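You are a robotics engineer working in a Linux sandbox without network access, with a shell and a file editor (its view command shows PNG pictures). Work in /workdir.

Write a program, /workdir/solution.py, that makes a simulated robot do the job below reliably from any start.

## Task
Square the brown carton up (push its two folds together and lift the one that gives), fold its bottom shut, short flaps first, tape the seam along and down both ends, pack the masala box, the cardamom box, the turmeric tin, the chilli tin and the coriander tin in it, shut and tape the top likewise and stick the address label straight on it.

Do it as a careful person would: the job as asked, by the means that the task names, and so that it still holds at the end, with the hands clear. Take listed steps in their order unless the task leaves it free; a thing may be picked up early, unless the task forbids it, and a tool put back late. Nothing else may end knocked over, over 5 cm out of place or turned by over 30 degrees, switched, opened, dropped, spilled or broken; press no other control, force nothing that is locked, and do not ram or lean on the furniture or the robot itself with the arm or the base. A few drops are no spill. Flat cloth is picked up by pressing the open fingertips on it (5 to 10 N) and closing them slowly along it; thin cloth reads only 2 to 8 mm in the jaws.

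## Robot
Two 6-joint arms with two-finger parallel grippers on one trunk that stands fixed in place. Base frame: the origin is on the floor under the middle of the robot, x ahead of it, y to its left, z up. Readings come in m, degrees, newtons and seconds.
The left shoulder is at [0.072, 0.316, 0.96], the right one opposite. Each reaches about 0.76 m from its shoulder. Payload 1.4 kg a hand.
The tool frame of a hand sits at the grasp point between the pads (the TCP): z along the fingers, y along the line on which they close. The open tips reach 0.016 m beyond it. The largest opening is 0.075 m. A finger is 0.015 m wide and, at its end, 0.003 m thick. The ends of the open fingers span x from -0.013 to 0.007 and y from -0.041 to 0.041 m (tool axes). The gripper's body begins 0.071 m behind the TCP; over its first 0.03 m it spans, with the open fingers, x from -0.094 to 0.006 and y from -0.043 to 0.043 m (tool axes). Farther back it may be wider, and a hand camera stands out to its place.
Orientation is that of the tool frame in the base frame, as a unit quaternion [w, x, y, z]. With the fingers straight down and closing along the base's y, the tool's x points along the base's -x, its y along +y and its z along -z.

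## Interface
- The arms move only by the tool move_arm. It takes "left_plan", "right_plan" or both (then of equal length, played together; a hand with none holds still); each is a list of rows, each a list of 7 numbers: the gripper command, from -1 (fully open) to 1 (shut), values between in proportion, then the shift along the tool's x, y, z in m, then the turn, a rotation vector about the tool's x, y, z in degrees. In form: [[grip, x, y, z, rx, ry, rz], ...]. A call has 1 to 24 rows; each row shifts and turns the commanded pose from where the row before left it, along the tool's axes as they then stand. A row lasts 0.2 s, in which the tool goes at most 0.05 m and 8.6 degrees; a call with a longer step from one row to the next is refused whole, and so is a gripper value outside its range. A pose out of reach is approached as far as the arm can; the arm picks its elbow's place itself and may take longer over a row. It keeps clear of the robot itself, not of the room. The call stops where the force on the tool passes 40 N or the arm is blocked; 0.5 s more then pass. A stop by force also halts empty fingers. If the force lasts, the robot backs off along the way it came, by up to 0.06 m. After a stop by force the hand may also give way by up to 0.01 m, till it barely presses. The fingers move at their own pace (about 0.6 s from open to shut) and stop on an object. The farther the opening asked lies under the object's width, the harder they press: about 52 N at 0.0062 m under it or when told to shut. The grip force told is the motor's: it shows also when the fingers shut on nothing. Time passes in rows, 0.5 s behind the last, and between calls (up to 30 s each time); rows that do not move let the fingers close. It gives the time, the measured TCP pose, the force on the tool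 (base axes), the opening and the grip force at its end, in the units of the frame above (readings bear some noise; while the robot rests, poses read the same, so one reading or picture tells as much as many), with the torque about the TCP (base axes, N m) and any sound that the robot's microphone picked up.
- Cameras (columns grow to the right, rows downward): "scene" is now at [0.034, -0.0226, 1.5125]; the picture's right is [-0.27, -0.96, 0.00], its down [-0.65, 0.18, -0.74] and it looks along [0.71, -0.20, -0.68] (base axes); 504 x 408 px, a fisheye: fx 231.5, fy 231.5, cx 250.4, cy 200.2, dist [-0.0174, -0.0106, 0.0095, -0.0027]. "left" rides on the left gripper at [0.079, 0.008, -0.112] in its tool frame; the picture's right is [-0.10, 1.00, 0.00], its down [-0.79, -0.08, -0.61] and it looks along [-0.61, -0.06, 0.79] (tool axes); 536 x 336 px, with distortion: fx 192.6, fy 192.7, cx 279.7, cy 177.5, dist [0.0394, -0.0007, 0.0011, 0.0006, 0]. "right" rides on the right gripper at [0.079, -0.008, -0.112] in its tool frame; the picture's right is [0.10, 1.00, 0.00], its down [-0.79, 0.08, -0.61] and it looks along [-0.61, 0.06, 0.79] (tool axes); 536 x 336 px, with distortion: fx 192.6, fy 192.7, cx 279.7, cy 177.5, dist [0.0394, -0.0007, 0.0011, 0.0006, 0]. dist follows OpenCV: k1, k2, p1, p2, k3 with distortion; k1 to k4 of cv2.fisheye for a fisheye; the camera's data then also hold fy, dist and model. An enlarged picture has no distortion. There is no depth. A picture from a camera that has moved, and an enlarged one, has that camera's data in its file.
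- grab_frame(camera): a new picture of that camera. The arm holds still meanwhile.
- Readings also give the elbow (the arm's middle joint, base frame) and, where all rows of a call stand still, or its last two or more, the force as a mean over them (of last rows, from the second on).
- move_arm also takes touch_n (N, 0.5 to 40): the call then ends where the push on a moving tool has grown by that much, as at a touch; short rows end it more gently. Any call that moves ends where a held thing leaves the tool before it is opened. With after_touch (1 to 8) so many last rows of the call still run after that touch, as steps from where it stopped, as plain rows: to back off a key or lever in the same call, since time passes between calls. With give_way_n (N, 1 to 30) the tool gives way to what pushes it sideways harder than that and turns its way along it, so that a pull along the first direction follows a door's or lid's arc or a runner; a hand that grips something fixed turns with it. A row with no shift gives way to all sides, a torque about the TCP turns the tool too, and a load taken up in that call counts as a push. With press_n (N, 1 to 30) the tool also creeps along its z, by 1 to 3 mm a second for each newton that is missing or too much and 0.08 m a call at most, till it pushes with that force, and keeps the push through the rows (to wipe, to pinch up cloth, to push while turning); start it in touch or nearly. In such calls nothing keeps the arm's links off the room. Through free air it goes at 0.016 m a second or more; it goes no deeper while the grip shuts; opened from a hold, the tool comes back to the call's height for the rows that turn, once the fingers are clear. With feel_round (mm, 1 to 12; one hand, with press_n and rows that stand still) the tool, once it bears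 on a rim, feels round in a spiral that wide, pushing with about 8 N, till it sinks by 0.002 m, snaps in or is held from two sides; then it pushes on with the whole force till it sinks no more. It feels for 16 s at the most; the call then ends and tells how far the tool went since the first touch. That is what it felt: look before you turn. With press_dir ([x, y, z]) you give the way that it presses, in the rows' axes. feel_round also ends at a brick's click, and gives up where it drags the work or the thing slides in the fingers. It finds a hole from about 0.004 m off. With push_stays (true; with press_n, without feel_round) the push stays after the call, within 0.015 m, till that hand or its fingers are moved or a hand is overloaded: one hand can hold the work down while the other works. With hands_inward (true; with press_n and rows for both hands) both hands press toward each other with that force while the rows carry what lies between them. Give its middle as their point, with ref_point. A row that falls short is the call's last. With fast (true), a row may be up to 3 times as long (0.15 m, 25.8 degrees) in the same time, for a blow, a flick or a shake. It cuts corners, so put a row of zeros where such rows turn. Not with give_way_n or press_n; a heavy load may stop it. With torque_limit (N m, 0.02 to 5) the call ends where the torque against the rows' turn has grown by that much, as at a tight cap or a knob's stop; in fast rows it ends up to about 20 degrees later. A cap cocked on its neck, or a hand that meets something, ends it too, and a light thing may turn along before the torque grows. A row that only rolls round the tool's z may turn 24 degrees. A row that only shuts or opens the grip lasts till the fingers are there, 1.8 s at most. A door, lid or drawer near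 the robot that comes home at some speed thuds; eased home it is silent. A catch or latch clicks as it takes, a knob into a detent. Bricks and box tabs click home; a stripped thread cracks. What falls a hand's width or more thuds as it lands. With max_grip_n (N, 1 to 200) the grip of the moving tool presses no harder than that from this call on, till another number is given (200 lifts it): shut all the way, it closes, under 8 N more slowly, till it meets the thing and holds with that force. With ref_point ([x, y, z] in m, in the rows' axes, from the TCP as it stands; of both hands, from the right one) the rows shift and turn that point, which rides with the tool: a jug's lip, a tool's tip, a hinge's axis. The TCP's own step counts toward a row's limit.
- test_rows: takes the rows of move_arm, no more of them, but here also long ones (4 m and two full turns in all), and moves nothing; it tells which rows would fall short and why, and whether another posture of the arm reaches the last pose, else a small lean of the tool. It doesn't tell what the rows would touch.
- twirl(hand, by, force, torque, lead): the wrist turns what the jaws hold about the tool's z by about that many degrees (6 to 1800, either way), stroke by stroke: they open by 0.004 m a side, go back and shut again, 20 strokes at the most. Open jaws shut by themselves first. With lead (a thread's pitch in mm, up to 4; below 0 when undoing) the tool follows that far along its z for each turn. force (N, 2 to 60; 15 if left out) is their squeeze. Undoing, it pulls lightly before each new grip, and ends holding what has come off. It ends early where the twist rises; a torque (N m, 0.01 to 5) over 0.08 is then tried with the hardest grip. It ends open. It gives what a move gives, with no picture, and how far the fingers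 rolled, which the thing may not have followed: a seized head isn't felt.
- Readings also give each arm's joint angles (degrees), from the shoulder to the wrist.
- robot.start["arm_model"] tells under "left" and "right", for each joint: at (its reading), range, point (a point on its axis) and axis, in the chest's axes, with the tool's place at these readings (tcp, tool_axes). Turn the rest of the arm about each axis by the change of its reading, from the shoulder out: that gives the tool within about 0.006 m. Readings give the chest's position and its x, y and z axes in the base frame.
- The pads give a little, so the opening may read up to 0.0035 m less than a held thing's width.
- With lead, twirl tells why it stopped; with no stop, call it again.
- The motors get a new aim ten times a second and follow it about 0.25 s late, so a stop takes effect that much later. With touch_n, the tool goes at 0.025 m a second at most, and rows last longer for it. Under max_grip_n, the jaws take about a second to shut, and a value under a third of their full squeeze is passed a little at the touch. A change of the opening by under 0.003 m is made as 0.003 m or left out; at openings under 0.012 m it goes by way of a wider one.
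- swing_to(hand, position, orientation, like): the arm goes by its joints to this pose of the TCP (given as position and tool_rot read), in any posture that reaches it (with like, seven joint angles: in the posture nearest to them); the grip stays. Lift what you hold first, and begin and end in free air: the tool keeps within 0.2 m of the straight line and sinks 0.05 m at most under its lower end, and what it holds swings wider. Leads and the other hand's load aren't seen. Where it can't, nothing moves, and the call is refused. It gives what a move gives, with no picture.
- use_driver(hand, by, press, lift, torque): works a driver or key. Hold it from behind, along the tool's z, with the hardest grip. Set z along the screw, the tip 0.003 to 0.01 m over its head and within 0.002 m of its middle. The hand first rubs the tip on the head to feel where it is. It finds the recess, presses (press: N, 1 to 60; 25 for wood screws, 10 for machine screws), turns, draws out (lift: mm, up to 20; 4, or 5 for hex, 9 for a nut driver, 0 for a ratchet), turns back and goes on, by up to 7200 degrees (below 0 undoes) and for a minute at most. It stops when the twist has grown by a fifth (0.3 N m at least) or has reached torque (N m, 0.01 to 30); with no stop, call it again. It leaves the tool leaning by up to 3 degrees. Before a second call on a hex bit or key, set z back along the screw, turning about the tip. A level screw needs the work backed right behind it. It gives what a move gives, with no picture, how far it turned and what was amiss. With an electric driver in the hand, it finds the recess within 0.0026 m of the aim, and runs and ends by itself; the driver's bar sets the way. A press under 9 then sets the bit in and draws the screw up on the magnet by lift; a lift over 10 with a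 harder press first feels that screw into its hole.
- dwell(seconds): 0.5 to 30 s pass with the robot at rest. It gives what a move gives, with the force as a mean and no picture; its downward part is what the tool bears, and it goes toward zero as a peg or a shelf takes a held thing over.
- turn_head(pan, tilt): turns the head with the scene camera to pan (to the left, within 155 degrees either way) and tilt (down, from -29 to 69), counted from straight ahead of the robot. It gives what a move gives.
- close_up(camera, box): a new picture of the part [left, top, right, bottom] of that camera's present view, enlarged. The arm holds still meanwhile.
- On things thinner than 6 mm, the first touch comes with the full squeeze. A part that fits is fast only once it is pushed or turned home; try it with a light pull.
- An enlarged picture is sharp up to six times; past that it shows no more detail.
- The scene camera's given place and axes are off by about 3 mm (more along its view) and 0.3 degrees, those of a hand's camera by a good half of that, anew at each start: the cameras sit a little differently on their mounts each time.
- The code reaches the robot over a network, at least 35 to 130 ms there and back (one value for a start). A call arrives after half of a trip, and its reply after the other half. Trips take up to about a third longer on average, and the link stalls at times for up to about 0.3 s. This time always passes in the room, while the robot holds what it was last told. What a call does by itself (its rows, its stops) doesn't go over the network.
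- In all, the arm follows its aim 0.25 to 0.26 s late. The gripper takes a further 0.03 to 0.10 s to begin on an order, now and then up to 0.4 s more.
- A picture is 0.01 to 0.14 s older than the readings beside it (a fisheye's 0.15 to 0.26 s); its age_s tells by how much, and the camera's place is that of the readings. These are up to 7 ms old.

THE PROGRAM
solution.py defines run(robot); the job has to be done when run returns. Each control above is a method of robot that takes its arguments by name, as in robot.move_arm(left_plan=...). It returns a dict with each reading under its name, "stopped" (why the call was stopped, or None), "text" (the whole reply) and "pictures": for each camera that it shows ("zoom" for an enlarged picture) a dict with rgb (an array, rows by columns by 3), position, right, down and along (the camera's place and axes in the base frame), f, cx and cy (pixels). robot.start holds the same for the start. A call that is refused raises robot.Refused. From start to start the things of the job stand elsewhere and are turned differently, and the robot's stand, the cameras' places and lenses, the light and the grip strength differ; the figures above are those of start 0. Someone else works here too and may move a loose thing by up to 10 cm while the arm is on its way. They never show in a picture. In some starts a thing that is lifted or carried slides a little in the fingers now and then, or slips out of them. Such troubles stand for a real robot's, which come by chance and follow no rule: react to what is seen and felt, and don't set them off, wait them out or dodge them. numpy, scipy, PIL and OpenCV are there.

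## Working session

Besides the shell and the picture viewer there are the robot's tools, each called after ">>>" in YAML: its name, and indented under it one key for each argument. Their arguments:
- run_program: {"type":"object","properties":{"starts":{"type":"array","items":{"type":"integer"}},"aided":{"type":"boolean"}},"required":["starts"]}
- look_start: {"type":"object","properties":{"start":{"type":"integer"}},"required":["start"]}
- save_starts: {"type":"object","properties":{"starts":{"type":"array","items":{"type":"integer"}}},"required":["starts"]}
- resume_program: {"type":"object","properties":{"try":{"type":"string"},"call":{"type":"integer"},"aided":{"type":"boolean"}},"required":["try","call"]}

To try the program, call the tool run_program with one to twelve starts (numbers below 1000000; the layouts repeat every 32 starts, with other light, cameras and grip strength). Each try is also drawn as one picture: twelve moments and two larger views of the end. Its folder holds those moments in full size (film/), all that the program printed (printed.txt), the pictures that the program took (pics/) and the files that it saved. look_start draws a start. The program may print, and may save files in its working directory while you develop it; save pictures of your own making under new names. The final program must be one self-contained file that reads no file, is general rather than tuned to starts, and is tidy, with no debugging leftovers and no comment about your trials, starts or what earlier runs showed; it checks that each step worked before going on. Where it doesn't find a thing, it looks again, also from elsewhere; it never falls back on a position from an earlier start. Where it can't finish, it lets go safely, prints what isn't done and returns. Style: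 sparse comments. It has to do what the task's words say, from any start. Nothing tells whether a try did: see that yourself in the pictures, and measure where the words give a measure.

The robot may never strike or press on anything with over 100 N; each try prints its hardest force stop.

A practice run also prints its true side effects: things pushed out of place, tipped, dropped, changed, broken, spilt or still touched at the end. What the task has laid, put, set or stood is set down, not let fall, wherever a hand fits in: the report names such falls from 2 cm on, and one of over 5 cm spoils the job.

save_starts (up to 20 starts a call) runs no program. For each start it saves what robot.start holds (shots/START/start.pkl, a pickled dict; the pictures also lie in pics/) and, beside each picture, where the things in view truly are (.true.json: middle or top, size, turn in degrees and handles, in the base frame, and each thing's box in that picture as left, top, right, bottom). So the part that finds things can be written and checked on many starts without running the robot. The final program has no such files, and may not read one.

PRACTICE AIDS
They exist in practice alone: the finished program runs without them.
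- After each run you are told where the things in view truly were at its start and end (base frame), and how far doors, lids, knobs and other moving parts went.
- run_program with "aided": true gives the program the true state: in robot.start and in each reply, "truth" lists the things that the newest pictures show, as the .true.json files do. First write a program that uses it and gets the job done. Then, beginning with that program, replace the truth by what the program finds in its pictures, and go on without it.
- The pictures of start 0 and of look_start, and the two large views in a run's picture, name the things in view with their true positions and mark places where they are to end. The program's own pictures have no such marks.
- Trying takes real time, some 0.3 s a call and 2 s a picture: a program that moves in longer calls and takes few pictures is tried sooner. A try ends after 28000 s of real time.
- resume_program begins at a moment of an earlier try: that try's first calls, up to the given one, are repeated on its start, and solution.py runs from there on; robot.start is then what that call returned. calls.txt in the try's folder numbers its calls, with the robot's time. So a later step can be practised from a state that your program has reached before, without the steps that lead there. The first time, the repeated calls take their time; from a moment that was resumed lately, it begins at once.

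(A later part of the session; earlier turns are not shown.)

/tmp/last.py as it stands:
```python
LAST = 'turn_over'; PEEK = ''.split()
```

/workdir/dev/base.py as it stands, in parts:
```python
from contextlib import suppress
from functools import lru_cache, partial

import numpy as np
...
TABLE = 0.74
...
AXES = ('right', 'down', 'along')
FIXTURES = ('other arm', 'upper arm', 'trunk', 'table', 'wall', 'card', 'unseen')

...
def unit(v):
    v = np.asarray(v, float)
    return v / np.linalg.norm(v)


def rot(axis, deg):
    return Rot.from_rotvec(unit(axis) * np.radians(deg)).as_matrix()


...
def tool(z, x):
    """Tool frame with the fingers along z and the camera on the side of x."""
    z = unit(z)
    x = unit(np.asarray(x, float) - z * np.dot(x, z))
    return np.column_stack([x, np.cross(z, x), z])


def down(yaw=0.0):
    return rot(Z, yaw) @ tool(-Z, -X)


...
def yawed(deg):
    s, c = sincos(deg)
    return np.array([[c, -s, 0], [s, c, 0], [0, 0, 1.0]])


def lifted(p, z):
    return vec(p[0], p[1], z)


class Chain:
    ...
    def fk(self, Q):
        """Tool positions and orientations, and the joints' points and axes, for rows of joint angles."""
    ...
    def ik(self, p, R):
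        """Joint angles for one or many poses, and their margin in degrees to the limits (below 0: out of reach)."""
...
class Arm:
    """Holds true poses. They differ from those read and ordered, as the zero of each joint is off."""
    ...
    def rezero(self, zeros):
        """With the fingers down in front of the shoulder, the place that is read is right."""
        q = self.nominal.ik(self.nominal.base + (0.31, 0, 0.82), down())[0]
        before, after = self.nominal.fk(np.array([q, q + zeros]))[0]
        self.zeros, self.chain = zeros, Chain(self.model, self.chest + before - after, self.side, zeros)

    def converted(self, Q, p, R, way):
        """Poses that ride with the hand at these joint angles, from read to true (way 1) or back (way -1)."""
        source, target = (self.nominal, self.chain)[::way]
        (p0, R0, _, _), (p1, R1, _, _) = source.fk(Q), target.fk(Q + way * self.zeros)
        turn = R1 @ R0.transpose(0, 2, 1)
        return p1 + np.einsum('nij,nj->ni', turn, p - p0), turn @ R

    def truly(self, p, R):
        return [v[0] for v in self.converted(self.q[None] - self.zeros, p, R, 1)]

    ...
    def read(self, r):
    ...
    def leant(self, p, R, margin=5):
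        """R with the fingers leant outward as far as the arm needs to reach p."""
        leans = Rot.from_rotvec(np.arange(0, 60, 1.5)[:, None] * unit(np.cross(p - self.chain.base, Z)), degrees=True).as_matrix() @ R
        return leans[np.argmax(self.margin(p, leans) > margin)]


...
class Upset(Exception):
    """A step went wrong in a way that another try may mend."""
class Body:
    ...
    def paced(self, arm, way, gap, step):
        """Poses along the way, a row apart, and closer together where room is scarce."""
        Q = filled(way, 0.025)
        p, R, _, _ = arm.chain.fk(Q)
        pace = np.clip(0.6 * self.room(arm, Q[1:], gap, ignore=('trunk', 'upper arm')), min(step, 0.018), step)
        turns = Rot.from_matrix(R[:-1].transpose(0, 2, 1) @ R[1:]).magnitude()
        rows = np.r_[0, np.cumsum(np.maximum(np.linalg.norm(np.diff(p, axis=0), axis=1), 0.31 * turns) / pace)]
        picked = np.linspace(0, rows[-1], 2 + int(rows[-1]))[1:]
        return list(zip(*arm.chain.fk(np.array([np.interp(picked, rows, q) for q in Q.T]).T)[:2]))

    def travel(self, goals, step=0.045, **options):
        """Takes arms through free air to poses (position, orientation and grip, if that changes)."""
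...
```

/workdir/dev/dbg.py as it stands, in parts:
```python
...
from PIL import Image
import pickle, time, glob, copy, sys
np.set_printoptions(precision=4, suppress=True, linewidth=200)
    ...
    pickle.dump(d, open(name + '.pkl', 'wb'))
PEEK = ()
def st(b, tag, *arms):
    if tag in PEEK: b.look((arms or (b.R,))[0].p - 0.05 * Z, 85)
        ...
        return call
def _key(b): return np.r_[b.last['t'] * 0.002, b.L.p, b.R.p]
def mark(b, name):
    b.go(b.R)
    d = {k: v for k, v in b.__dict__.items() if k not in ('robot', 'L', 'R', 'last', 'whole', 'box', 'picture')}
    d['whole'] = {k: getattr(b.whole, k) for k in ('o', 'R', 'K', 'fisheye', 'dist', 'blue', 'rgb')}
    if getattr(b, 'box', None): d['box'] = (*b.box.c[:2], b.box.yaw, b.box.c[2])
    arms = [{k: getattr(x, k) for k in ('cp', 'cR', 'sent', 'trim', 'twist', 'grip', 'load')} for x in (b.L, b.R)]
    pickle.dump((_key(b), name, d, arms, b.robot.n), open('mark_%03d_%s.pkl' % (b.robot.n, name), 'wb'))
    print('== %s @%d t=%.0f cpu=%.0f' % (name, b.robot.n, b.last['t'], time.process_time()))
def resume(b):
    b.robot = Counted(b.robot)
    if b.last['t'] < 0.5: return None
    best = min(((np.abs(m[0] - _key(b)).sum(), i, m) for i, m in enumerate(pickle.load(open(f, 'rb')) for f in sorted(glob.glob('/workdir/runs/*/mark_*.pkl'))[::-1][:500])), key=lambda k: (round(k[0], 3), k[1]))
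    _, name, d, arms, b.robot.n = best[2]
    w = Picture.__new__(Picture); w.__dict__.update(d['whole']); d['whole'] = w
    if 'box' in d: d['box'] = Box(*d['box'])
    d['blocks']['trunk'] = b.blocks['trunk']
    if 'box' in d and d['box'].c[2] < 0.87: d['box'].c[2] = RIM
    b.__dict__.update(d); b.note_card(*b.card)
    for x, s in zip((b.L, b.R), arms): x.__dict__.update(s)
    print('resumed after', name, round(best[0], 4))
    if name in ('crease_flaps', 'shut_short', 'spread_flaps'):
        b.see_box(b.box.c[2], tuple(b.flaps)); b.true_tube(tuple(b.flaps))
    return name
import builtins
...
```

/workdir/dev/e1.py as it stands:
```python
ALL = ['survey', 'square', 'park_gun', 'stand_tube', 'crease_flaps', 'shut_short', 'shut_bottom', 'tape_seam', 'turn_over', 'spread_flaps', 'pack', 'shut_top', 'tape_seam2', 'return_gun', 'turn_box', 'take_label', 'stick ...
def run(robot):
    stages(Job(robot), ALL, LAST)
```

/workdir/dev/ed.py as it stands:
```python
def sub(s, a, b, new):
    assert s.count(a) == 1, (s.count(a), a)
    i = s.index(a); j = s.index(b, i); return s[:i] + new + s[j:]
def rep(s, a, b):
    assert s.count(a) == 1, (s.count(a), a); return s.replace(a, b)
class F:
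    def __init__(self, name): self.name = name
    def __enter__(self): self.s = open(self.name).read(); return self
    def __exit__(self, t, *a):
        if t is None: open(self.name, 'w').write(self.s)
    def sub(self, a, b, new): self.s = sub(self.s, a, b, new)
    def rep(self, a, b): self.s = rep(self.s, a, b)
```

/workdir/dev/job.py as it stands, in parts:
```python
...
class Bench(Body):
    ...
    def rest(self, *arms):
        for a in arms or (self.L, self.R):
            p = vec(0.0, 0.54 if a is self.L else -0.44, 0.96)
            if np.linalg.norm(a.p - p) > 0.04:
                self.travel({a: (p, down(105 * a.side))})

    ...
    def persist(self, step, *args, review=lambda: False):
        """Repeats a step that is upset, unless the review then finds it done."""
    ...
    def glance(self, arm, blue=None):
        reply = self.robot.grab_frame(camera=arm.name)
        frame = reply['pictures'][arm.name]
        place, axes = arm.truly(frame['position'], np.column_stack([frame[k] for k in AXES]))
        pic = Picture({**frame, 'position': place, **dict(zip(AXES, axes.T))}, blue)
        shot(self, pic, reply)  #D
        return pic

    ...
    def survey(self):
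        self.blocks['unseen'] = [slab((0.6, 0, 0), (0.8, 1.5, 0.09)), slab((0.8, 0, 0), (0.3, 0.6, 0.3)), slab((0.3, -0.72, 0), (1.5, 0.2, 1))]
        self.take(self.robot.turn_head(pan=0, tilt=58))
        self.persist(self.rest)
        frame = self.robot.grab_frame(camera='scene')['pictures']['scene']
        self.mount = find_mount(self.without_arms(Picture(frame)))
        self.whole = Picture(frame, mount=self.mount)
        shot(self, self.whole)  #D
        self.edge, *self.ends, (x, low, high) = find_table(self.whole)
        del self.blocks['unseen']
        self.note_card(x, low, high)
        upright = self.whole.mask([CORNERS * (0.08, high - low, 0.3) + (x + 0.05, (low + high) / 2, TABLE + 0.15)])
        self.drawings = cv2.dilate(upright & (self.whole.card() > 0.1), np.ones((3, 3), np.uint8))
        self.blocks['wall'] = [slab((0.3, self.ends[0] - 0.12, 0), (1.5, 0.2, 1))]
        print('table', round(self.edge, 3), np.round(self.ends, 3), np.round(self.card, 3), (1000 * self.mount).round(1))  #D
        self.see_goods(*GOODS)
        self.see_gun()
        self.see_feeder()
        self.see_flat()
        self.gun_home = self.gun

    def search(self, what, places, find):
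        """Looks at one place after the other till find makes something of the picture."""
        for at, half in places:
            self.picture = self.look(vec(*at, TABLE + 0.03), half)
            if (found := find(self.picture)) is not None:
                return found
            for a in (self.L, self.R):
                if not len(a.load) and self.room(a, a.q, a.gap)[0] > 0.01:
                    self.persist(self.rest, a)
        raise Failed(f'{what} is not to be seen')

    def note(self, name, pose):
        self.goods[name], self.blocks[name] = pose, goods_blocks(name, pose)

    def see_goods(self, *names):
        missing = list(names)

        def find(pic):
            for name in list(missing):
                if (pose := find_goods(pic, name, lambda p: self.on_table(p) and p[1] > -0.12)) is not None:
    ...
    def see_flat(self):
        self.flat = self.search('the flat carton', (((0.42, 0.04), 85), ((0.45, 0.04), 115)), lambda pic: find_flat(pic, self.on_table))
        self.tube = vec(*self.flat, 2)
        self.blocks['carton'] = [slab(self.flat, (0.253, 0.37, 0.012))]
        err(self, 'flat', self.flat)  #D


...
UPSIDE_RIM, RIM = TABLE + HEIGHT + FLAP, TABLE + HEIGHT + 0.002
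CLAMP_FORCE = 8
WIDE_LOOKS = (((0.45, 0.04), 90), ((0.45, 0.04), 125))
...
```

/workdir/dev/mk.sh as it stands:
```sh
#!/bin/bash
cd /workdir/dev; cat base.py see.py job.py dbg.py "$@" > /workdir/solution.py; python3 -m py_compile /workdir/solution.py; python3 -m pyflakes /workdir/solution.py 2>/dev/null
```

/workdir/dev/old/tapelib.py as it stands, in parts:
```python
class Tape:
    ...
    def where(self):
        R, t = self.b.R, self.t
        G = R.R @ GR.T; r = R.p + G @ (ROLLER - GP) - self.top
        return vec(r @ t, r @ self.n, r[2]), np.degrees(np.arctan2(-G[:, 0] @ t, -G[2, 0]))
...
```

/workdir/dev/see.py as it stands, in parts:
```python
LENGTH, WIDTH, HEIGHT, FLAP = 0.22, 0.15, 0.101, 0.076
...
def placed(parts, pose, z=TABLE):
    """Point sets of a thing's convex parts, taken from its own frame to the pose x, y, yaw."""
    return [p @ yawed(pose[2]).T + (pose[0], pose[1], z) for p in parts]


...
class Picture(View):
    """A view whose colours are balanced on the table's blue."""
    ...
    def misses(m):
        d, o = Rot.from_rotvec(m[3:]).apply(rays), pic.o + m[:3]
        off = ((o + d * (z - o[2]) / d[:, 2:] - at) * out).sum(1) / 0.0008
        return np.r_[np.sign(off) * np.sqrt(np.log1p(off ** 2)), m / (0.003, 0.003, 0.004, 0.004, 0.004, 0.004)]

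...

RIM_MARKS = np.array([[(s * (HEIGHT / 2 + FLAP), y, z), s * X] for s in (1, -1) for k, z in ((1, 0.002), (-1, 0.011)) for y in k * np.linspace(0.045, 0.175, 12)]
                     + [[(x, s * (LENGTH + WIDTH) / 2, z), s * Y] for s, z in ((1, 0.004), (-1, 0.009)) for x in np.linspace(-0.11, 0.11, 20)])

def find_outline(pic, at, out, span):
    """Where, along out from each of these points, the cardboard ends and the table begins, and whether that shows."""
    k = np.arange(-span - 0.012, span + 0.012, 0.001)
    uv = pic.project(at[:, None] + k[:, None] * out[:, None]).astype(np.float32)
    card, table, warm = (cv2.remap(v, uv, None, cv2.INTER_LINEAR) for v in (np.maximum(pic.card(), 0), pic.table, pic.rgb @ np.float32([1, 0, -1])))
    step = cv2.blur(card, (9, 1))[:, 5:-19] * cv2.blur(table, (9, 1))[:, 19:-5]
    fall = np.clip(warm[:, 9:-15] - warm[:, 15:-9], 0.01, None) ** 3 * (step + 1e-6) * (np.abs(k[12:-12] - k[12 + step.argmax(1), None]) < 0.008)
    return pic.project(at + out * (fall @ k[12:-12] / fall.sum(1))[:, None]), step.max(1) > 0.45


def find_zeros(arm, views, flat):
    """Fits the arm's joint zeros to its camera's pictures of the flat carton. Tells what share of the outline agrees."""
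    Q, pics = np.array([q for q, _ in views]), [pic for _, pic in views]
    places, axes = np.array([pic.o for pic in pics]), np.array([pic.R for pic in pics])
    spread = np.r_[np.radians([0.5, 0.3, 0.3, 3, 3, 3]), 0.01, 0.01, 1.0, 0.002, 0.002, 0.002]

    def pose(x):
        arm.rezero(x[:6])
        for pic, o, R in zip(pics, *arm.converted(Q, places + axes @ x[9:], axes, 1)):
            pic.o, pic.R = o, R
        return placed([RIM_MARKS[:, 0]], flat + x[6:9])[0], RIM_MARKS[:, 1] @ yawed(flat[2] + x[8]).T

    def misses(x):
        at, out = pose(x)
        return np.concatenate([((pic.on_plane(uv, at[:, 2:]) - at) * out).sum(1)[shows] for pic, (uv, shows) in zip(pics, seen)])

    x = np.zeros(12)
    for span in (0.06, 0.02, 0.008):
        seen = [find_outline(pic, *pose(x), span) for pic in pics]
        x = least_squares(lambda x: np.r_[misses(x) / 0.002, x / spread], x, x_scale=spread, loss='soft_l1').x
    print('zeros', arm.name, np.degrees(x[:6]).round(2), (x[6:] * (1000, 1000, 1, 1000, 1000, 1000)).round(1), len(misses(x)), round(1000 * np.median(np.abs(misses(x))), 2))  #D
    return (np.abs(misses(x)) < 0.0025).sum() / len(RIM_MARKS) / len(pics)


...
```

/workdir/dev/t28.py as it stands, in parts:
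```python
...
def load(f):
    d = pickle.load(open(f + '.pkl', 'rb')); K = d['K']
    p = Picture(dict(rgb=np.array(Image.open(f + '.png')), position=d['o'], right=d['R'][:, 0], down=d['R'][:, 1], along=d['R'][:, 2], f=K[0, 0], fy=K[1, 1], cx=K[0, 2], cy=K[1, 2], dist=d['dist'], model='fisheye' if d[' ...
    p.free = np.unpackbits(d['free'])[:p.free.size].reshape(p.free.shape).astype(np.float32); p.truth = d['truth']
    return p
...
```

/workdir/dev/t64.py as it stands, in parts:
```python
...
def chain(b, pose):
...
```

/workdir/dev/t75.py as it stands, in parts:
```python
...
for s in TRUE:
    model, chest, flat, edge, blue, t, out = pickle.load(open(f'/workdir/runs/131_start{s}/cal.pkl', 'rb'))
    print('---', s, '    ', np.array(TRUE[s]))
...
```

View /tmp/cal110.png

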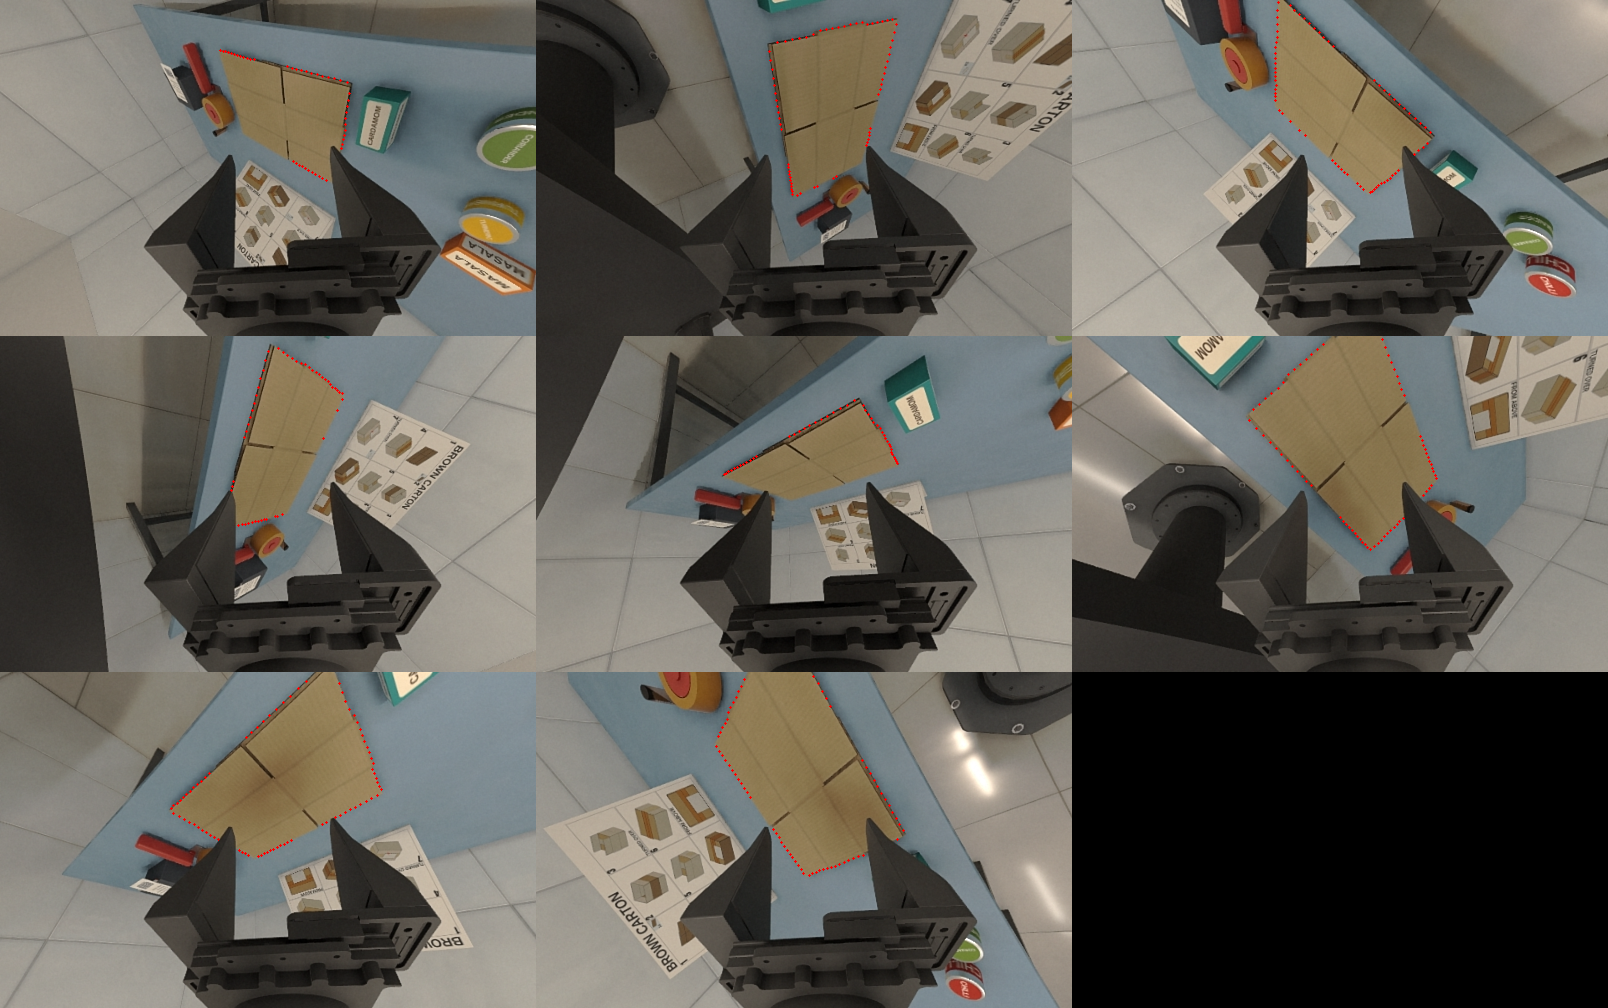

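```bash
cd /workdir/dev; cat > t76.py <<'EOF'
import pickle, sys, time
exec(open('base.py').read() + open('see.py').read())
np.set_printoptions(precision=2, suppress=True, linewidth=200)
TRUE = {113: [0.56,-0.27,0.57,2.16,1.46,-2.66], 111: [0.8,-0.1,0.45,-1.15,2.67,1.97], 114: [-0.12,-0.13,0.13,-0.35,-0.95,-0.52], 110: [0.5,-0.15,0.06,4.88,0.5,2.37], 106: [0.17,-0.28,0.26,0.38,1.,-2.28], 105: None}
import builtins
data = []
print = lambda *a: None
for s in TRUE:
    model, chest, flat, edge, blue, t, out = pickle.load(open(f'/workdir/runs/131_start{s}/cal.pkl', 'rb'))
    for name in ('left', 'right'):
        a = Arm.__new__(Arm); a.name, a.side, a.model, a.chest, a.zeros = name, 1 if name == 'left' else -1, model[name], np.array(chest), np.zeros(6)
        a.chain = a.nominal = Chain(a.model, a.chest, a.side, a.zeros)
        mine = [o for o in out if o[0] == name]
        views = [(m[1], Picture(m[4])) for m in mine]
        raw = np.array([v[1].o for v in views]), np.array([v[1].R for v in views])
        find_zeros(a, views, flat)
        at, o = placed([RIM_MARKS[:, 0]], flat)[0], RIM_MARKS[:, 1] @ yawed(flat[2]).T
        seen = [find_outline(pic, at, o, 0.012) for _, pic in views]
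        rays = np.array([pic.rays(uv) @ pic.R for (_, pic), (uv, ok) in zip(views, seen)])
        data.append((s, a, np.array([v[0] for v in views]), raw, rays, np.array([k[1] for k in seen]), flat, a.zeros.copy()))
print = builtins.print
seg = np.repeat(np.arange(6), (12, 12, 12, 12, 20, 20))
def one(d, g, c, x):
    s, a, Q, raw, rays, ok, flat, _ = d
    a.rezero(np.radians(x[:6]))
    o, R = a.converted(Q, raw[0] + raw[1] @ x[6:9] / 1000, raw[1] @ Rot.from_rotvec(x[9:12], degrees=True).as_matrix(), 1)
    o = o + x[12:15] / 1000
    pose = flat + c * (0.001, 0.001, 1)
    at = placed([RIM_MARKS[:, 0] + RIM_MARKS[:, 1] * g[seg, None] / 1000 + np.outer(g[6 + seg], Z) / 1000], pose)[0]; out = RIM_MARKS[:, 1] @ yawed(pose[2]).T
    dd = np.einsum('vij,vnj->vni', R, rays)
    n = np.cross(dd, np.cross(Z, out)); n /= np.linalg.norm(n, axis=2, keepdims=True)
    return 1000 * ((o[:, None] - at) * n).sum(2)
SP = np.array([0.5, 0.3, 0.3, 3, 3, 3, 1.7, 1.7, 2.5, 0.17, 0.17, 0.17, 1, 1, 1])
def res(v):
    g, c, xs = v[:12], v[12:30].reshape(6, 3), v[30:].reshape(12, 15)
    r = np.concatenate([one(d, g, c[i // 2], xs[i])[d[5]] for i, d in enumerate(data)])
    return np.r_[np.sign(r) * np.sqrt(np.log1p((r / 0.8) ** 2)) * 0.5, (xs / SP).ravel(), (c / (1.5, 1.5, 0.5)).ravel(), g / 10]
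v = np.zeros(30 + 180); v[30:].reshape(12, 15)[:, :6] = [np.degrees(d[7]) for d in data]
v = least_squares(res, v, max_nfev=12).x
g, c, xs = v[:12], v[12:30].reshape(6, 3), v[30:].reshape(12, 15)
print('out', g[:6], 'z', g[6:]); print(c.T)
for i, d in enumerate(data):
    r = np.where(d[5], one(d, g, c[i // 2], xs[i]), np.nan)
    print(d[0], d[1].name[0], xs[i], 'med %.2f' % np.nanmedian(np.abs(r)))
    if i % 2 == 0: print('  true', np.array(TRUE[d[0]]))
R = np.concatenate([np.where(d[5], one(d, g, c[i // 2], xs[i]), np.nan) for i, d in enumerate(data)])
np.set_printoptions(precision=1)
for k in range(6): print(k, np.nanmedian(R[:, seg == k], 0), np.nanmedian(np.abs(R[:, seg == k])).round(2))
EOF
time python3 t76.py
```

```text
out [-3.02 -1.43 -1.43 -0.56 -0.98 -2.67] z [8.06 2.89 1.58 0.82 4.   4.3 ]
[[ 0.91  0.84 -0.34  0.48 -2.11 -0.37]
 [-0.2   0.9  -1.34  0.27  0.12  0.59]
 [-0.31 -0.27 -0.37 -0.36 -0.48 -0.  ]]
113 l [ 0.17  0.19 -0.09  2.62  1.4  -2.24 -1.15 -0.45  0.02  0.05  0.02  0.09 -0.42  1.21 -0.17] med 0.63
  true [ 0.56 -0.27  0.57  2.16  1.46 -2.66]
113 r [-0.15 -0.16  0.07 -3.85 -0.11 -1.44  0.29  1.29  3.36 -0.02  0.03 -0.02  0.02 -1.12  0.62] med 0.68
111 l [ 0.31  0.14  0.01 -0.67  2.81  1.79 -0.7  -0.1   2.51 -0.02 -0.01  0.03 -0.29  0.64  0.81] med 0.52
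  true [ 0.8  -0.1   0.45 -1.15  2.67  1.97]
111 r [ 0.14  0.24  0.04  4.34  1.67  0.84 -0.04  1.79 -0.36  0.    0.04  0.   -0.08 -1.04  0.78] med 0.72
114 l [-0.27  0.09 -0.09 -0.24 -0.96 -0.5  -0.35 -1.08  3.03  0.05  0.14  0.16 -0.16  1.03 -0.62] med 0.65
  true [-0.12 -0.13  0.13 -0.35 -0.95 -0.52]
114 r [-0.34  0.09 -0.08  6.69 -0.09 -3.37  0.8   0.75  2.25 -0.15  0.03 -0.02  0.31 -0.43  0.78] med 0.64
110 l [-0.01 -0.23 -0.08  5.21  0.19  2.   -0.56  1.45 -0.92 -0.04  0.14  0.11 -0.21 -0.09  0.54] med 0.84
  true [ 0.5  -0.15  0.06  4.88  0.5   2.37]
110 r [ 0.01 -0.05 -0.02  1.75 -0.7   2.12 -0.94  0.45  2.32 -0.19 -0.12 -0.05 -0.01 -0.03 -0.01] med 0.77
106 l [-0.4   0.28 -0.08  1.08  0.7  -2.99  0.79 -1.3   2.47  0.02  0.2   0.18  0.31  1.39 -0.18] med 0.88
  true [ 0.17 -0.28  0.26  0.38  1.   -2.28]
106 r [-0.02 -0.1   0.03  1.   -0.78  2.23 -1.85 -1.3   0.49 -0.06 -0.18 -0.12  0.62 -1.44 -0.66] med 0.68
105 l [-0.13  0.16  0.12  1.68  0.04  0.38 -0.95 -0.03 -0.76 -0.02  0.15  0.17  0.    0.93 -1.23] med 0.70
  true None
105 r [-0.36 -0.07  0.25 -1.18 -0.59 -0.97  1.18  1.31  2.84 -0.27 -0.02 -0.09  0.16 -1.19 -0.86] med 0.59
0 [ 0.5  0.7  0.4  0.2  0.2 -0.  -0.1 -0.3 -0.6 -0.7 -1.  -1.1] 0.65
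1 [ 0.   0.1  0.1  0.1  0.1  0.1 -0.  -0.  -0.1 -0.1 -0.3 -0.2] 0.43
2 [ 0.2  0.1  0.1 -0.  -0.1 -0.1 -0.   0.  -0.  -0.1 -0.1 -0.2] 0.37
3 [-0.  -0.   0.  -0.  -0.   0.  -0.   0.1  0.1  0.1  0.1  0. ] 0.39
4 [-0.5 -0.5 -0.5 -0.6 -0.7 -0.4  1.8  2.   1.8  1.6  1.8  1.8  1.9  1.7 -0.4 -1.4 -1.3 -1.3 -1.4 -1.4] 1.33
5 [-0.5 -0.6 -0.7 -0.6 -0.9 -0.1  1.5  1.5  1.5  1.5  1.7  1.4  1.4  1.5  0.8 -1.3 -1.3 -1.2 -1.2 -1.2] 1.23
real	0m34.339s
user	0m36.918s
sys	0m0.176s
```

```bash
cd /workdir/dev; python3 - <<'EOF'
from ed import *
with F('see.py') as f:
    f.sub("RIM_MARKS = np.array(", "\n\n\ndef find_outline", """FLAT_EDGE = np.array([[(s * 0.125, y, 0.013 if y < 0 else 0.0065 + 0.003 * s), s * X] for s in (1, -1) for y in np.linspace(-0.175, 0.175, 32) if abs(y) > 0.045]
                     + [[(x, s * (0.1825 + 0.0025 * (abs(x) < HEIGHT / 2)), 0.0105 - 0.0025 * s), s * Y] for s in (1, -1) for x in np.linspace(-0.11, 0.11, 20)])""")
    f.s = f.s.replace('RIM_MARKS', 'FLAT_EDGE')
    f.rep("spread = np.r_[np.radians([0.5, 0.3, 0.3, 3, 3, 3]), 0.01, 0.01, 1.0, 0.002, 0.002, 0.002]", "spread = np.r_[np.radians([0.5, 0.3, 0.3, 3, 3, 3]), PS, PS, 0.7, 0.002, 0.002, 0.002]")
    f.rep("misses(x) / 0.002, x / spread], x, x_scale=spread, loss='soft_l1')", "misses(x) / SIG, x / spread], x, x_scale=spread, loss='soft_l1', f_scale=FS)")
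EOF
cat > t75.py <<'EOF'
import pickle, sys, time
exec(open('base.py').read() + open('see.py').read())
np.set_printoptions(precision=1, suppress=True, linewidth=200)
import builtins
TRUE = {113: [0.56,-0.27,0.57,2.16,1.46,-2.66, 11,-2.9,-2.1], 111: [0.8,-0.1,0.45,-1.15,2.67,1.97,-3.25,-1.4,1], 114: [-0.12,-0.13,0.13,-0.35,-0.95,-0.52,-1.4,1.2,-1], 110: [0.5,-0.15,0.06,4.88,0.5,2.37,19.1,2.4,-5], 106: [0.17,-0.28,0.26,0.38,1.,-2.28,2.4,-3.2,-2.4]}
D = {s: pickle.load(open(f'/workdir/runs/131_start{s}/cal.pkl', 'rb')) for s in TRUE}
rng = np.random.default_rng(0)
ps = rng.uniform((0.3, -0.05, 0.76), (0.55, 0.2, 0.95), (200, 3))
Rs = np.array([yawed(-30) @ rot(Y, -rng.uniform(0, 70)) @ rot(X, rng.uniform(-50, 50)) @ yawed(rng.uniform(-90, 90)) @ down() for p in ps])
print = lambda *a: None
for PS, SIG, FS in ((0.01, 0.002, 1), (0.002, 0.002, 1), (0.002, 0.006, 1), (0.001, 0.006, 1), (0.001, 0.012, 1)):
  for sel in (range(8), (0, 1, 2), (5, 6, 7), (0, 5, 7), (0, 1, 5, 7), (1, 2)):
    es = []
    for s in TRUE:
        model, chest, flat, edge, blue, t, out = D[s]
        name = 'left'
        a = Arm.__new__(Arm); a.name, a.side, a.model, a.chest, a.zeros = name, 1 if name == 'left' else -1, model[name], np.array(chest), np.zeros(6)
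        a.chain = a.nominal = Chain(a.model, a.chest, a.side, a.zeros)
        Q, m = a.chain.ik(ps, Rs); Q = Q[m > 0]
        true = a.nominal.fk(Q + np.radians(TRUE[s][:6]))[0] + np.array(TRUE[s][6:]) / 1000
        mine = [o for o in out if o[0] == name]
        keys = ((25, 0.28, 0.98, 0), (5, 0.3, 0.98, 70), (0, 0.3, 0.98, -70), (-20, 0.3, 0.98, 0), (0, 0.24, 0.95, 0), (0, 0.38, 0.98, 90), (0, 0.38, 0.98, 0), (0, 0.38, 0.98, -90))
        views = [(o[1], Picture(o[4])) for o in mine if keys.index(o[5]) in sel]
        find_zeros(a, views, flat)
        e = a.chain.fk(Q + a.zeros)[0] - true
        es.append((1000 * np.linalg.norm(e, axis=1).mean(), 1000 * np.linalg.norm(a.nominal.fk(Q)[0] - true, axis=1).mean(), *(1000 * e.mean(0))))
    es = np.array(es)
    builtins.print(PS, SIG, sel, es[:, 0], es[:, 0].mean().round(2), es[:, 2:].mean(0))
builtins.print(es[:, 1])
EOF
python3 t75.py
```

```text
0.01 0.002 range(0, 8) [3.5 4.7 1.8 4.1 2.5] 3.31 [ 2.9  0.6 -0.2]
0.01 0.002 (0, 1, 2) [3.7 4.3 1.8 4.4 2.8] 3.4 [ 3.   0.6 -0.2]
0.01 0.002 (5, 6, 7) [4.2 4.2 2.4 4.6 3.5] 3.8 [ 3.3  0.7 -0.9]
0.01 0.002 (0, 5, 7) [4.6 4.8 2.9 5.3 1.8] 3.87 [ 3.3  1.  -0.8]
0.01 0.002 (0, 1, 5, 7) [3.8 4.9 2.1 4.7 1.8] 3.49 [ 3.   0.8 -0.4]
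0.01 0.002 (1, 2) [3.7 4.5 1.8 3.5 3.2] 3.33 [ 3.   0.4 -0.4]
0.002 0.002 range(0, 8) [2.5 3.7 1.5 3.7 3.8] 3.04 [ 2.6  0.5 -0.3]
0.002 0.002 (0, 1, 2) [2.8 4.  1.6 3.7 4.7] 3.35 [ 3.   0.5 -0.2]
0.002 0.002 (5, 6, 7) [3.2 3.6 2.3 3.4 3.2] 3.16 [ 2.7  0.5 -0.7]
0.002 0.002 (0, 5, 7) [4.1 5.1 2.9 5.  3.6] 4.14 [ 3.6  1.  -0.7]
0.002 0.002 (0, 1, 5, 7) [3.  4.8 2.3 4.  3.6] 3.55 [ 3.1  0.9 -0.4]
0.002 0.002 (1, 2) [2.7 4.1 1.5 2.5 3.4] 2.86 [ 2.5  0.2 -0.4]
0.002 0.006 range(0, 8) [2.5 3.9 1.5 3.3 3.8] 3.01 [ 2.7  0.3 -0.2]
0.002 0.006 (0, 1, 2) [2.6 3.9 1.8 3.  4.7] 3.21 [ 2.9  0.5 -0.3]
0.002 0.006 (5, 6, 7) [2.8 3.9 1.9 2.1 2.9] 2.73 [ 2.5  0.2 -0.4]
0.002 0.006 (0, 5, 7) [3.2 4.7 2.7 3.4 4.1] 3.62 [ 3.3  0.7 -0.5]
0.002 0.006 (0, 1, 5, 7) [2.8 4.5 2.1 3.1 4.3] 3.36 [ 3.   0.7 -0.4]
0.002 0.006 (1, 2) [2.9 4.3 1.6 2.5 2.9] 2.83 [ 2.5  0.3 -0.2]
0.001 0.006 range(0, 8) [2.2 3.6 1.5 2.8 4.5] 2.93 [ 2.6  0.3 -0.2]
0.001 0.006 (0, 1, 2) [2.1 3.7 1.9 2.4 5.2] 3.06 [ 2.8  0.4 -0.2]
0.001 0.006 (5, 6, 7) [2.5 3.7 1.7 1.6 2.7] 2.45 [ 2.2  0.1 -0.3]
0.001 0.006 (0, 5, 7) [2.8 4.4 2.8 3.  4.7] 3.53 [ 3.2  0.7 -0.4]
0.001 0.006 (0, 1, 5, 7) [2.4 4.1 2.2 2.6 4.9] 3.25 [ 2.9  0.6 -0.4]
0.001 0.006 (1, 2) [2.7 4.2 1.5 2.2 2.9] 2.69 [ 2.4  0.3 -0.2]
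0.001 0.012 range(0, 8) [2.3 3.7 1.9 2.5 4.1] 2.89 [ 2.6  0.4 -0.2]
0.001 0.012 (0, 1, 2) [2.2 3.9 2.  2.6 4.4] 3.04 [ 2.8  0.4 -0.2]
0.001 0.012 (5, 6, 7) [2.8 4.2 1.6 2.  2.5] 2.62 [ 2.4  0.3 -0.2]
0.001 0.012 (0, 5, 7) [2.7 4.4 2.4 2.8 3.9] 3.25 [ 2.9  0.6 -0.4]
0.001 0.012 (0, 1, 5, 7) [2.4 4.1 2.1 2.5 4.2] 3.07 [ 2.8  0.6 -0.3]
0.001 0.012 (1, 2) [2.9 4.3 1.5 2.5 2.7] 2.78 [ 2.5  0.3 -0.1]
[ 8.5  4.9  2.1 14.7  3.7]
```

```bash
cd /workdir/dev; python3 - <<'EOF'
from ed import *
with F('base.py') as f:
    f.rep("self.chest + before - after, self.side", "self.chest + before - after + SAG, self.side")
    f.rep("FIXTURES = (", "SAG = np.array([-0.0014, 0.0, -0.0002])\nFIXTURES = (")
EOF
sed -i 's/for PS, SIG, FS in .*/for PS, SIG, FS in ((0.0012, 0.008, 1),):/' t75.py; python3 t75.py; python3 - <<'EOF'
from ed import *
with F('see.py') as f:
    f.rep("PS, PS, 0.7", "0.0012, 0.0012, 0.7")
    f.rep("misses(x) / SIG, x / spread], x, x_scale=spread, loss='soft_l1', f_scale=FS)", "misses(x) / 0.008, x / spread], x, x_scale=spread, loss='soft_l1')")
with F('job.py') as f:
    f.rep("""        self.see_flat()
        self.gun_home = self.gun
""", """        self.see_flat()
        self.gun_home = self.gun
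        for arm in (self.L, self.R):
            self.persist(self.calibrate, arm, [0.0, 0.06, -0.04, 0.1])

    def calibrate(self, arm, nearer):
        \"\"\"Looks at the flat carton through the hand's camera to learn where the hand truly is.\"\"\"
        flat, views = self.flat, []
        out = lifted(flat, 0) - arm.chain.base
        p = arm.chain.base + unit(out) * (min(0.37, np.linalg.norm(out) - 0.04) - nearer.pop(0)) + 0.98 * Z
        for roll in (85, 0, -85):
            self.travel({arm: (p, arm.leant(p, tool(lifted(flat, TABLE) - p, -out) @ yawed(-roll * arm.side) @ rot(Y, 12)))}, rest=2)
            views.append((arm.q, self.glance(arm)))
        self.rest(arm)
        self.see_flat()
        zeros = find_zeros(copy(arm), views, flat)
        if zeros is None or np.abs((self.flat - flat) * (1, 1, 0.003)).max() > 0.004:
            raise Upset(f'the {arm.name} camera does not make out the flat carton')
        arm.rezero(zeros)
        arm.read(self.last)
        arm.cp, arm.cR = arm.sent = arm.truly(*arm.sent)
""")
with F('see.py') as f:
    f.rep("    return (np.abs(misses(x)) < 0.0025).sum() / len(FLAT_EDGE) / len(pics)\n", "    return x[:6] if (np.abs(misses(x)) < 0.003).sum() > max(60, 0.6 * len(misses(x))) else None\n")
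    f.rep('"""Fits the arm\'s joint zeros to its camera\'s pictures of the flat carton. Tells what share of the outline agrees."""', '"""The joint zeros with which the hand\'s pictures, each taken at its joint angles, agree with the flat carton\'s outline."""')
with F('base.py') as f:
    f.rep("from contextlib import suppress\n", "from contextlib import suppress\nfrom copy import copy\n")
with F('dbg.py') as f:
    f.rep("import pickle, time, glob, copy, sys", "import pickle, time, glob, sys")
    f.rep("for k in ('cp', 'cR', 'sent', 'trim', 'twist', 'grip', 'load')}", "for k in ('cp', 'cR', 'sent', 'trim', 'twist', 'grip', 'load', 'zeros')}")
    f.rep("def _key(b): return np.r_[b.last['t'] * 0.002, b.L.p, b.R.p]", "def _key(b): return np.r_[b.last['t'] * 0.002, b.last['left_position'], b.last['right_position']]")
    f.rep("    for x, s in zip((b.L, b.R), arms): x.__dict__.update(s)\n", """    for x, s in zip((b.L, b.R), arms):
        x.__dict__.update(s)
        if 'zeros' in s: x.rezero(x.zeros); x.read(b.last)
        elif ZEROS: x.rezero(np.radians(ZEROS[x.name])); x.read(b.last); x.cp, x.cR = x.sent = x.truly(*x.sent)
""")
    f.rep("PEEK = ()\n", "PEEK = (); ZEROS = None\n")
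EOF
cat fake.py | head -60; grep -n "copy" *.py | grep -v "^t[0-9]" | head
```

```text
0.0012 0.008 range(0, 8) [1.7 3.1 1.3 2.2 3.9] 2.46 [ 1.9  0.5 -0.4]
0.0012 0.008 (0, 1, 2) [1.6 3.1 1.4 2.  4.5] 2.51 [ 2.   0.5 -0.3]
0.0012 0.008 (5, 6, 7) [1.9 3.1 1.2 1.1 2.1] 1.85 [ 1.3  0.1 -0.3]
0.0012 0.008 (0, 5, 7) [2.2 3.7 2.2 2.3 4. ] 2.89 [ 2.3  0.8 -0.5]
0.0012 0.008 (0, 1, 5, 7) [1.9 3.5 1.8 2.1 4.2] 2.68 [ 2.1  0.7 -0.5]
0.0012 0.008 (1, 2) [2.  3.3 1.  1.5 2.1] 1.99 [ 1.4  0.2 -0.2]
[ 8.5  4.9  2.1 14.7  3.7]
import sys, time, pickle, glob
src = ''.join(open(f'/workdir/dev/{n}.py').read() for n in ('base', 'see', 'job'))
exec('\n'.join(l for l in src.split('\n') if not l.endswith('#D') or 'self.lack' in l))
np.set_printoptions(precision=3, suppress=True, linewidth=200)
def mm(v): return ','.join('%d' % round(1000 * x) for x in v)
class Fake(Job):
    held = 0.003; rows = 0; quiet = 0.03
    def move(self, paths, step=0.035, turn=7.5, rest=0, strict=True, **o):
        for a, way in paths.items():
            for w in way:
                p, R, g = (old if new is None else new for old, new in zip((a.cp, a.cR, a.grip), (*w, None, None)))
                a.cp, a.cR, a.grip = p, a.leant(p, R, 0), g
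            a.p, a.R = a.cp, a.cR; a.q = a.chain.ik(a.p, a.R)[0]; a.gap = max(0.0375 * (1 - a.grip), self.held)
    def route(self, arm, goal, gap):
        self.lack = 0, 0; t = time.process_time()
        way = super().route(arm, goal, gap); t = time.process_time() - t
        r = self.rooms(arm, filled(way, 0.03), gap)
        n = len(self.paced(arm, way, gap, 0.045)); self.rows += n
        near = {k: mm(v[[0, v.argmin(), -1]]) for k, v in r.items() if v.min() < (0.02 if k in FIXTURES else self.quiet)}
        if near or self.lack[1] > 40: print('  ', sys._getframe(2).f_code.co_name, arm.name[0], 'lack', mm(self.lack[:1]), self.lack[1], '%.1fs' % t, 'rows', n, near)
        return way
    def see_box(self, rim, flaps, near=None, span=45): self.note_box(vec(*self.box.c[:2], self.box.yaw, 0, *flaps), rim)
def job(f, shot=0):
    m = pickle.load(open(glob.glob(f'/workdir/runs/{f}*.pkl')[0], 'rb'))
    class Rb: start = pickle.load(open(f'/workdir/shots/{shot}/start.pkl', 'rb'))
    b = Fake(Rb); b.__dict__.update({k: v for k, v in m[2].items() if k != 'whole'})
    if m[2].get('box'): b.box = Box(*m[2]['box'])
    b.note_card(*b.card); b.note_gun(b.gun)
    b.move({a: [(vec(0, 0.54 if a is b.L else -0.44, 0.96), down(105 * a.side), -1)] for a in (b.L, b.R)})
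    return b
def do(b, name, *args):
    print(name, args)
    try: getattr(b, name)(*args)
    except (Upset, AttributeError) as e: print('   ', e)
    b.L.let_go(); b.R.let_go(); b.rest()
base.py:2:from copy import copy
job.py:191:        zeros = find_zeros(copy(arm), views, flat)
job.py:450:        L, R, pose = self.L, self.R, self.tube.copy()
```

```bash
cd /workdir/dev; sed -i 's/0.31 \* turns/0.33 * turns/' base.py; grep -n "CLAMP_FORCE =\|CLAMP_FORCE," job.py | head -2; sed -i 's/CLAMP_FORCE = 8/CLAMP_FORCE = 10/' job.py; grep -n "CLAMP_FORCE" job.py | head -1; echo "LAST = 'turn_over'; ZEROS = dict(left=[0.2,0,0.05,2.5,1.4,-2.2], right=[-0.15,-0.16,0.07,-3.85,-0.11,-1.44])" > /tmp/last.py; ./mk.sh e1.py /tmp/last.py; cat /workdir/lg1 /workdir/sm
```

```text
759:CLAMP_FORCE = 8
1212:        self.play(*(self.clamp(middle, box.yaw, 0, *k) for k in ((1, -0.003), (CLAMP_FORCE, 0))), step=0.006, turn=2, rest=1)
759:CLAMP_FORCE = 10
#!/bin/bash
# usage: lg1 RUN START [from pattern] [lines]
sed -n "/${3:-.}/,\$p" /workdir/runs/$1_start$2/log.txt | sed 's/array//g; s/np.float64//g; s/brown carton /bc /g; s/=-0/=0/g; s/  */ /g; s/(the readings.*//' | cut -c1-170 | head -${4:-60}
#!/bin/bash
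# usage: sm RUN : troubles of each try
for d in /workdir/runs/$1_*; do echo "## ${d##*/}"; grep "UPSET\|AGAIN\|TIGHT\|^==\|STOP\|FAILED\|POSTURE [uo][pn][s ]\|thud\|^fetch\|out of reach" $d/log.txt | grep -v "as much as was asked\|^ *\[t=[0-9.]*\] STOP.*held thing left" | sed 's/ t=[0-9]* cpu.*//; s/^== /=/; s/ @/@/; s/stopped in row//; s/the force on the tool passed its limit/force/; s/approached as far as the arm can//; s/(the readings.*//; s/; the commanded.*//; s/  */ /g' | cut -c1-125 | tr '\n' ';' | sed 's/=survey[^;]*;//'; echo; done
```

>>> resume_program:
  try: "122_start113"
  call: 382
  aided: true

```text
start 113: the program ran to its end; ended at 1210 s after 31 calls; force stops 0; side effects: none; picture: runs/132_start113/film.png
truly, at the start (base frame, m): brown carton middle [0.465, 0.025, 0.742], turned -90.0 degrees; masala box middle [0.57, 0.201, 0.758], turned -77.0 degrees; brown carton inside top [0.42, 0.025, 0.818], turned -90.0 degrees; cardamom box middle [0.698, 0.267, 0.758], turned -117.0 degrees; turmeric tin middle [0.371, 0.303, 0.76], turned 104.0 degrees; chilli tin middle [0.678, 0.163, 0.76], turned -179.0 degrees; coriander tin middle [0.449, 0.427, 0.76], turned 6.0 degrees; address label middle [0.455, -0.48, 0.815], turned -90.0 degrees; brown carton back bottom flap middle [0.376, -0.125, 0.751], turned to 0.0 degrees (shut 90.0, open 0.0); brown carton front bottom flap middle [0.376, 0.025, 0.742], turned to 0.0 degrees (shut 90.0, open 0.0); brown carton left bottom flap middle [0.38, 0.06, 0.748], turned to 0.0 degrees (shut 90.0, open 0.0); brown carton back wall middle [0.465, -0.125, 0.751], turned to 178.0 degrees (shut 90.0, open 0.0); brown carton left wall middle [0.465, 0.06, 0.748], turned to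 2.0 degrees (shut 90.0, open 0.0); brown carton back top flap middle [0.554, -0.125, 0.751], turned to 0.0 degrees (shut 90.0, open 0.0); brown carton front top flap middle [0.554, 0.025, 0.742], turned to 0.0 degrees (shut 90.0, open 0.0); brown carton left top flap middle [0.55, 0.06, 0.748], turned to 0.0 degrees (shut 90.0, open 0.0)
truly, at the end (base frame, m): brown carton middle [0.401, -0.054, 0.792], turned 148.0 degrees; masala box middle [0.461, 0.533, 0.758], turned -152.0 degrees; brown carton inside top [0.442, 0.011, 0.748], turned 148.0 degrees; cardamom box middle [0.698, 0.267, 0.758], turned -117.0 degrees; turmeric tin middle [0.356, 0.373, 0.76], turned 117.0 degrees; chilli tin middle [0.36, 0.474, 0.76], turned -135.0 degrees; coriander tin middle [0.449, 0.427, 0.76], turned 6.0 degrees; address label middle [0.455, -0.48, 0.815], turned -90.0 degrees
truly, parts that move: brown carton back bottom flap turns from 90 (shut) to 0 (open) degrees: 0 at the start, 0 to 90.2 on the way, 90.1 at the end; brown carton front bottom flap turns from 90 (shut) to 0 (open) degrees: 0 at the start, 0 to 90.4 on the way, 90.3 at the end; brown carton left bottom flap turns from 90 (shut) to 0 (open) degrees: 0 at the start, 0 to 93.8 on the way, 91 at the end; brown carton back wall turns from 90 (shut) to 0 (open) degrees: 178 at the start, 92.6 to 178 on the way, 92.6 at the end; brown carton left wall turns from 90 (shut) to 0 (open) degrees: 2 at the start, 2 to 87.5 on the way, 87.4 at the end; brown carton back top flap turns from 90 (shut) to 0 (open) degrees: 0 at the start, 0 to 0.6 on the way, 0.6 at the end; brown carton front top flap turns from 90 (shut) to 0 (open) degrees: 0 at the start, 0 to 1.2 on the way, 0.8 at the end; brown carton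 left top flap turns from 90 (shut) to 0 (open) degrees: 0 at the start, -13.7 to 1.8 on the way, 1.4 at the end
```

```bash
cd /workdir; ./lg1 132 113; cd dev; ./upto stick_label
```

```text
resumed after tape_seam 0.0008
 clamp l t1156 482,100,868 e 19,4,0 F 2,8,1 gap 66.1
 clamp r t1156 387,-53,871 e -4,-27,-31 F -3,-6,0 gap 0.0
 T: bc 400,-47,867/-30/90
slack 0.006722670283647758
 tips ['-6,82,2', '0,-75,3']
 T: bc 402,-45,917/-30/90
 tips ['-2,79,7', '-8,-76,2']
 T: bc 405,-54,940/-21/89
 tips ['-1,78,5', '-11,-76,2']
 T: bc 406,-58,954/-17/88
 tips ['-3,79,5', '-11,-77,0']
 T: bc 404,-59,953/-13/89
 tips ['-3,77,8', '-9,-78,-4']
 T: bc 402,-61,927/-4/87
lying [ 0.4116 0.0166 -12. ]
 rolled l t1168 484,140,866 e 7,-2,6 F -5,-2,1 gap 66.1
 rolled r t1168 426,-123,861 e 0,1,-2 F 6,0,-2 gap 0.0
 T: bbf=90 bc 443,-70,853/79/87 fbf=90 lbf=92
POSTURE on end
 flap r t1191 353,28,985 e 1,1,2 F 0,0,-2 gap 5.5
 T: bbf=90 bc 440,-70,854/92/87 fbf=90 lbf=92 ltf=-14
pitch 22
 hung r t1196 536,-40,950 e 4,-3,-1 F -7,-3,-3 gap 2.6
 T: bbf=90 bc 414,-72,823/153/91 fbf=90 lbf=91 ltf=-5
 set r t1200 534,-37,906 e 2,1,3 F 5,0,1 gap 2.6
 T: bbf=90 bc 401,-53,795/148/91 fbf=90 lbf=91
seen box 438,13 148,0,0,4,0,1 err -3,2 0.1 90
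POSTURE upright
== turn_over @413 t=1210 cpu=5
```

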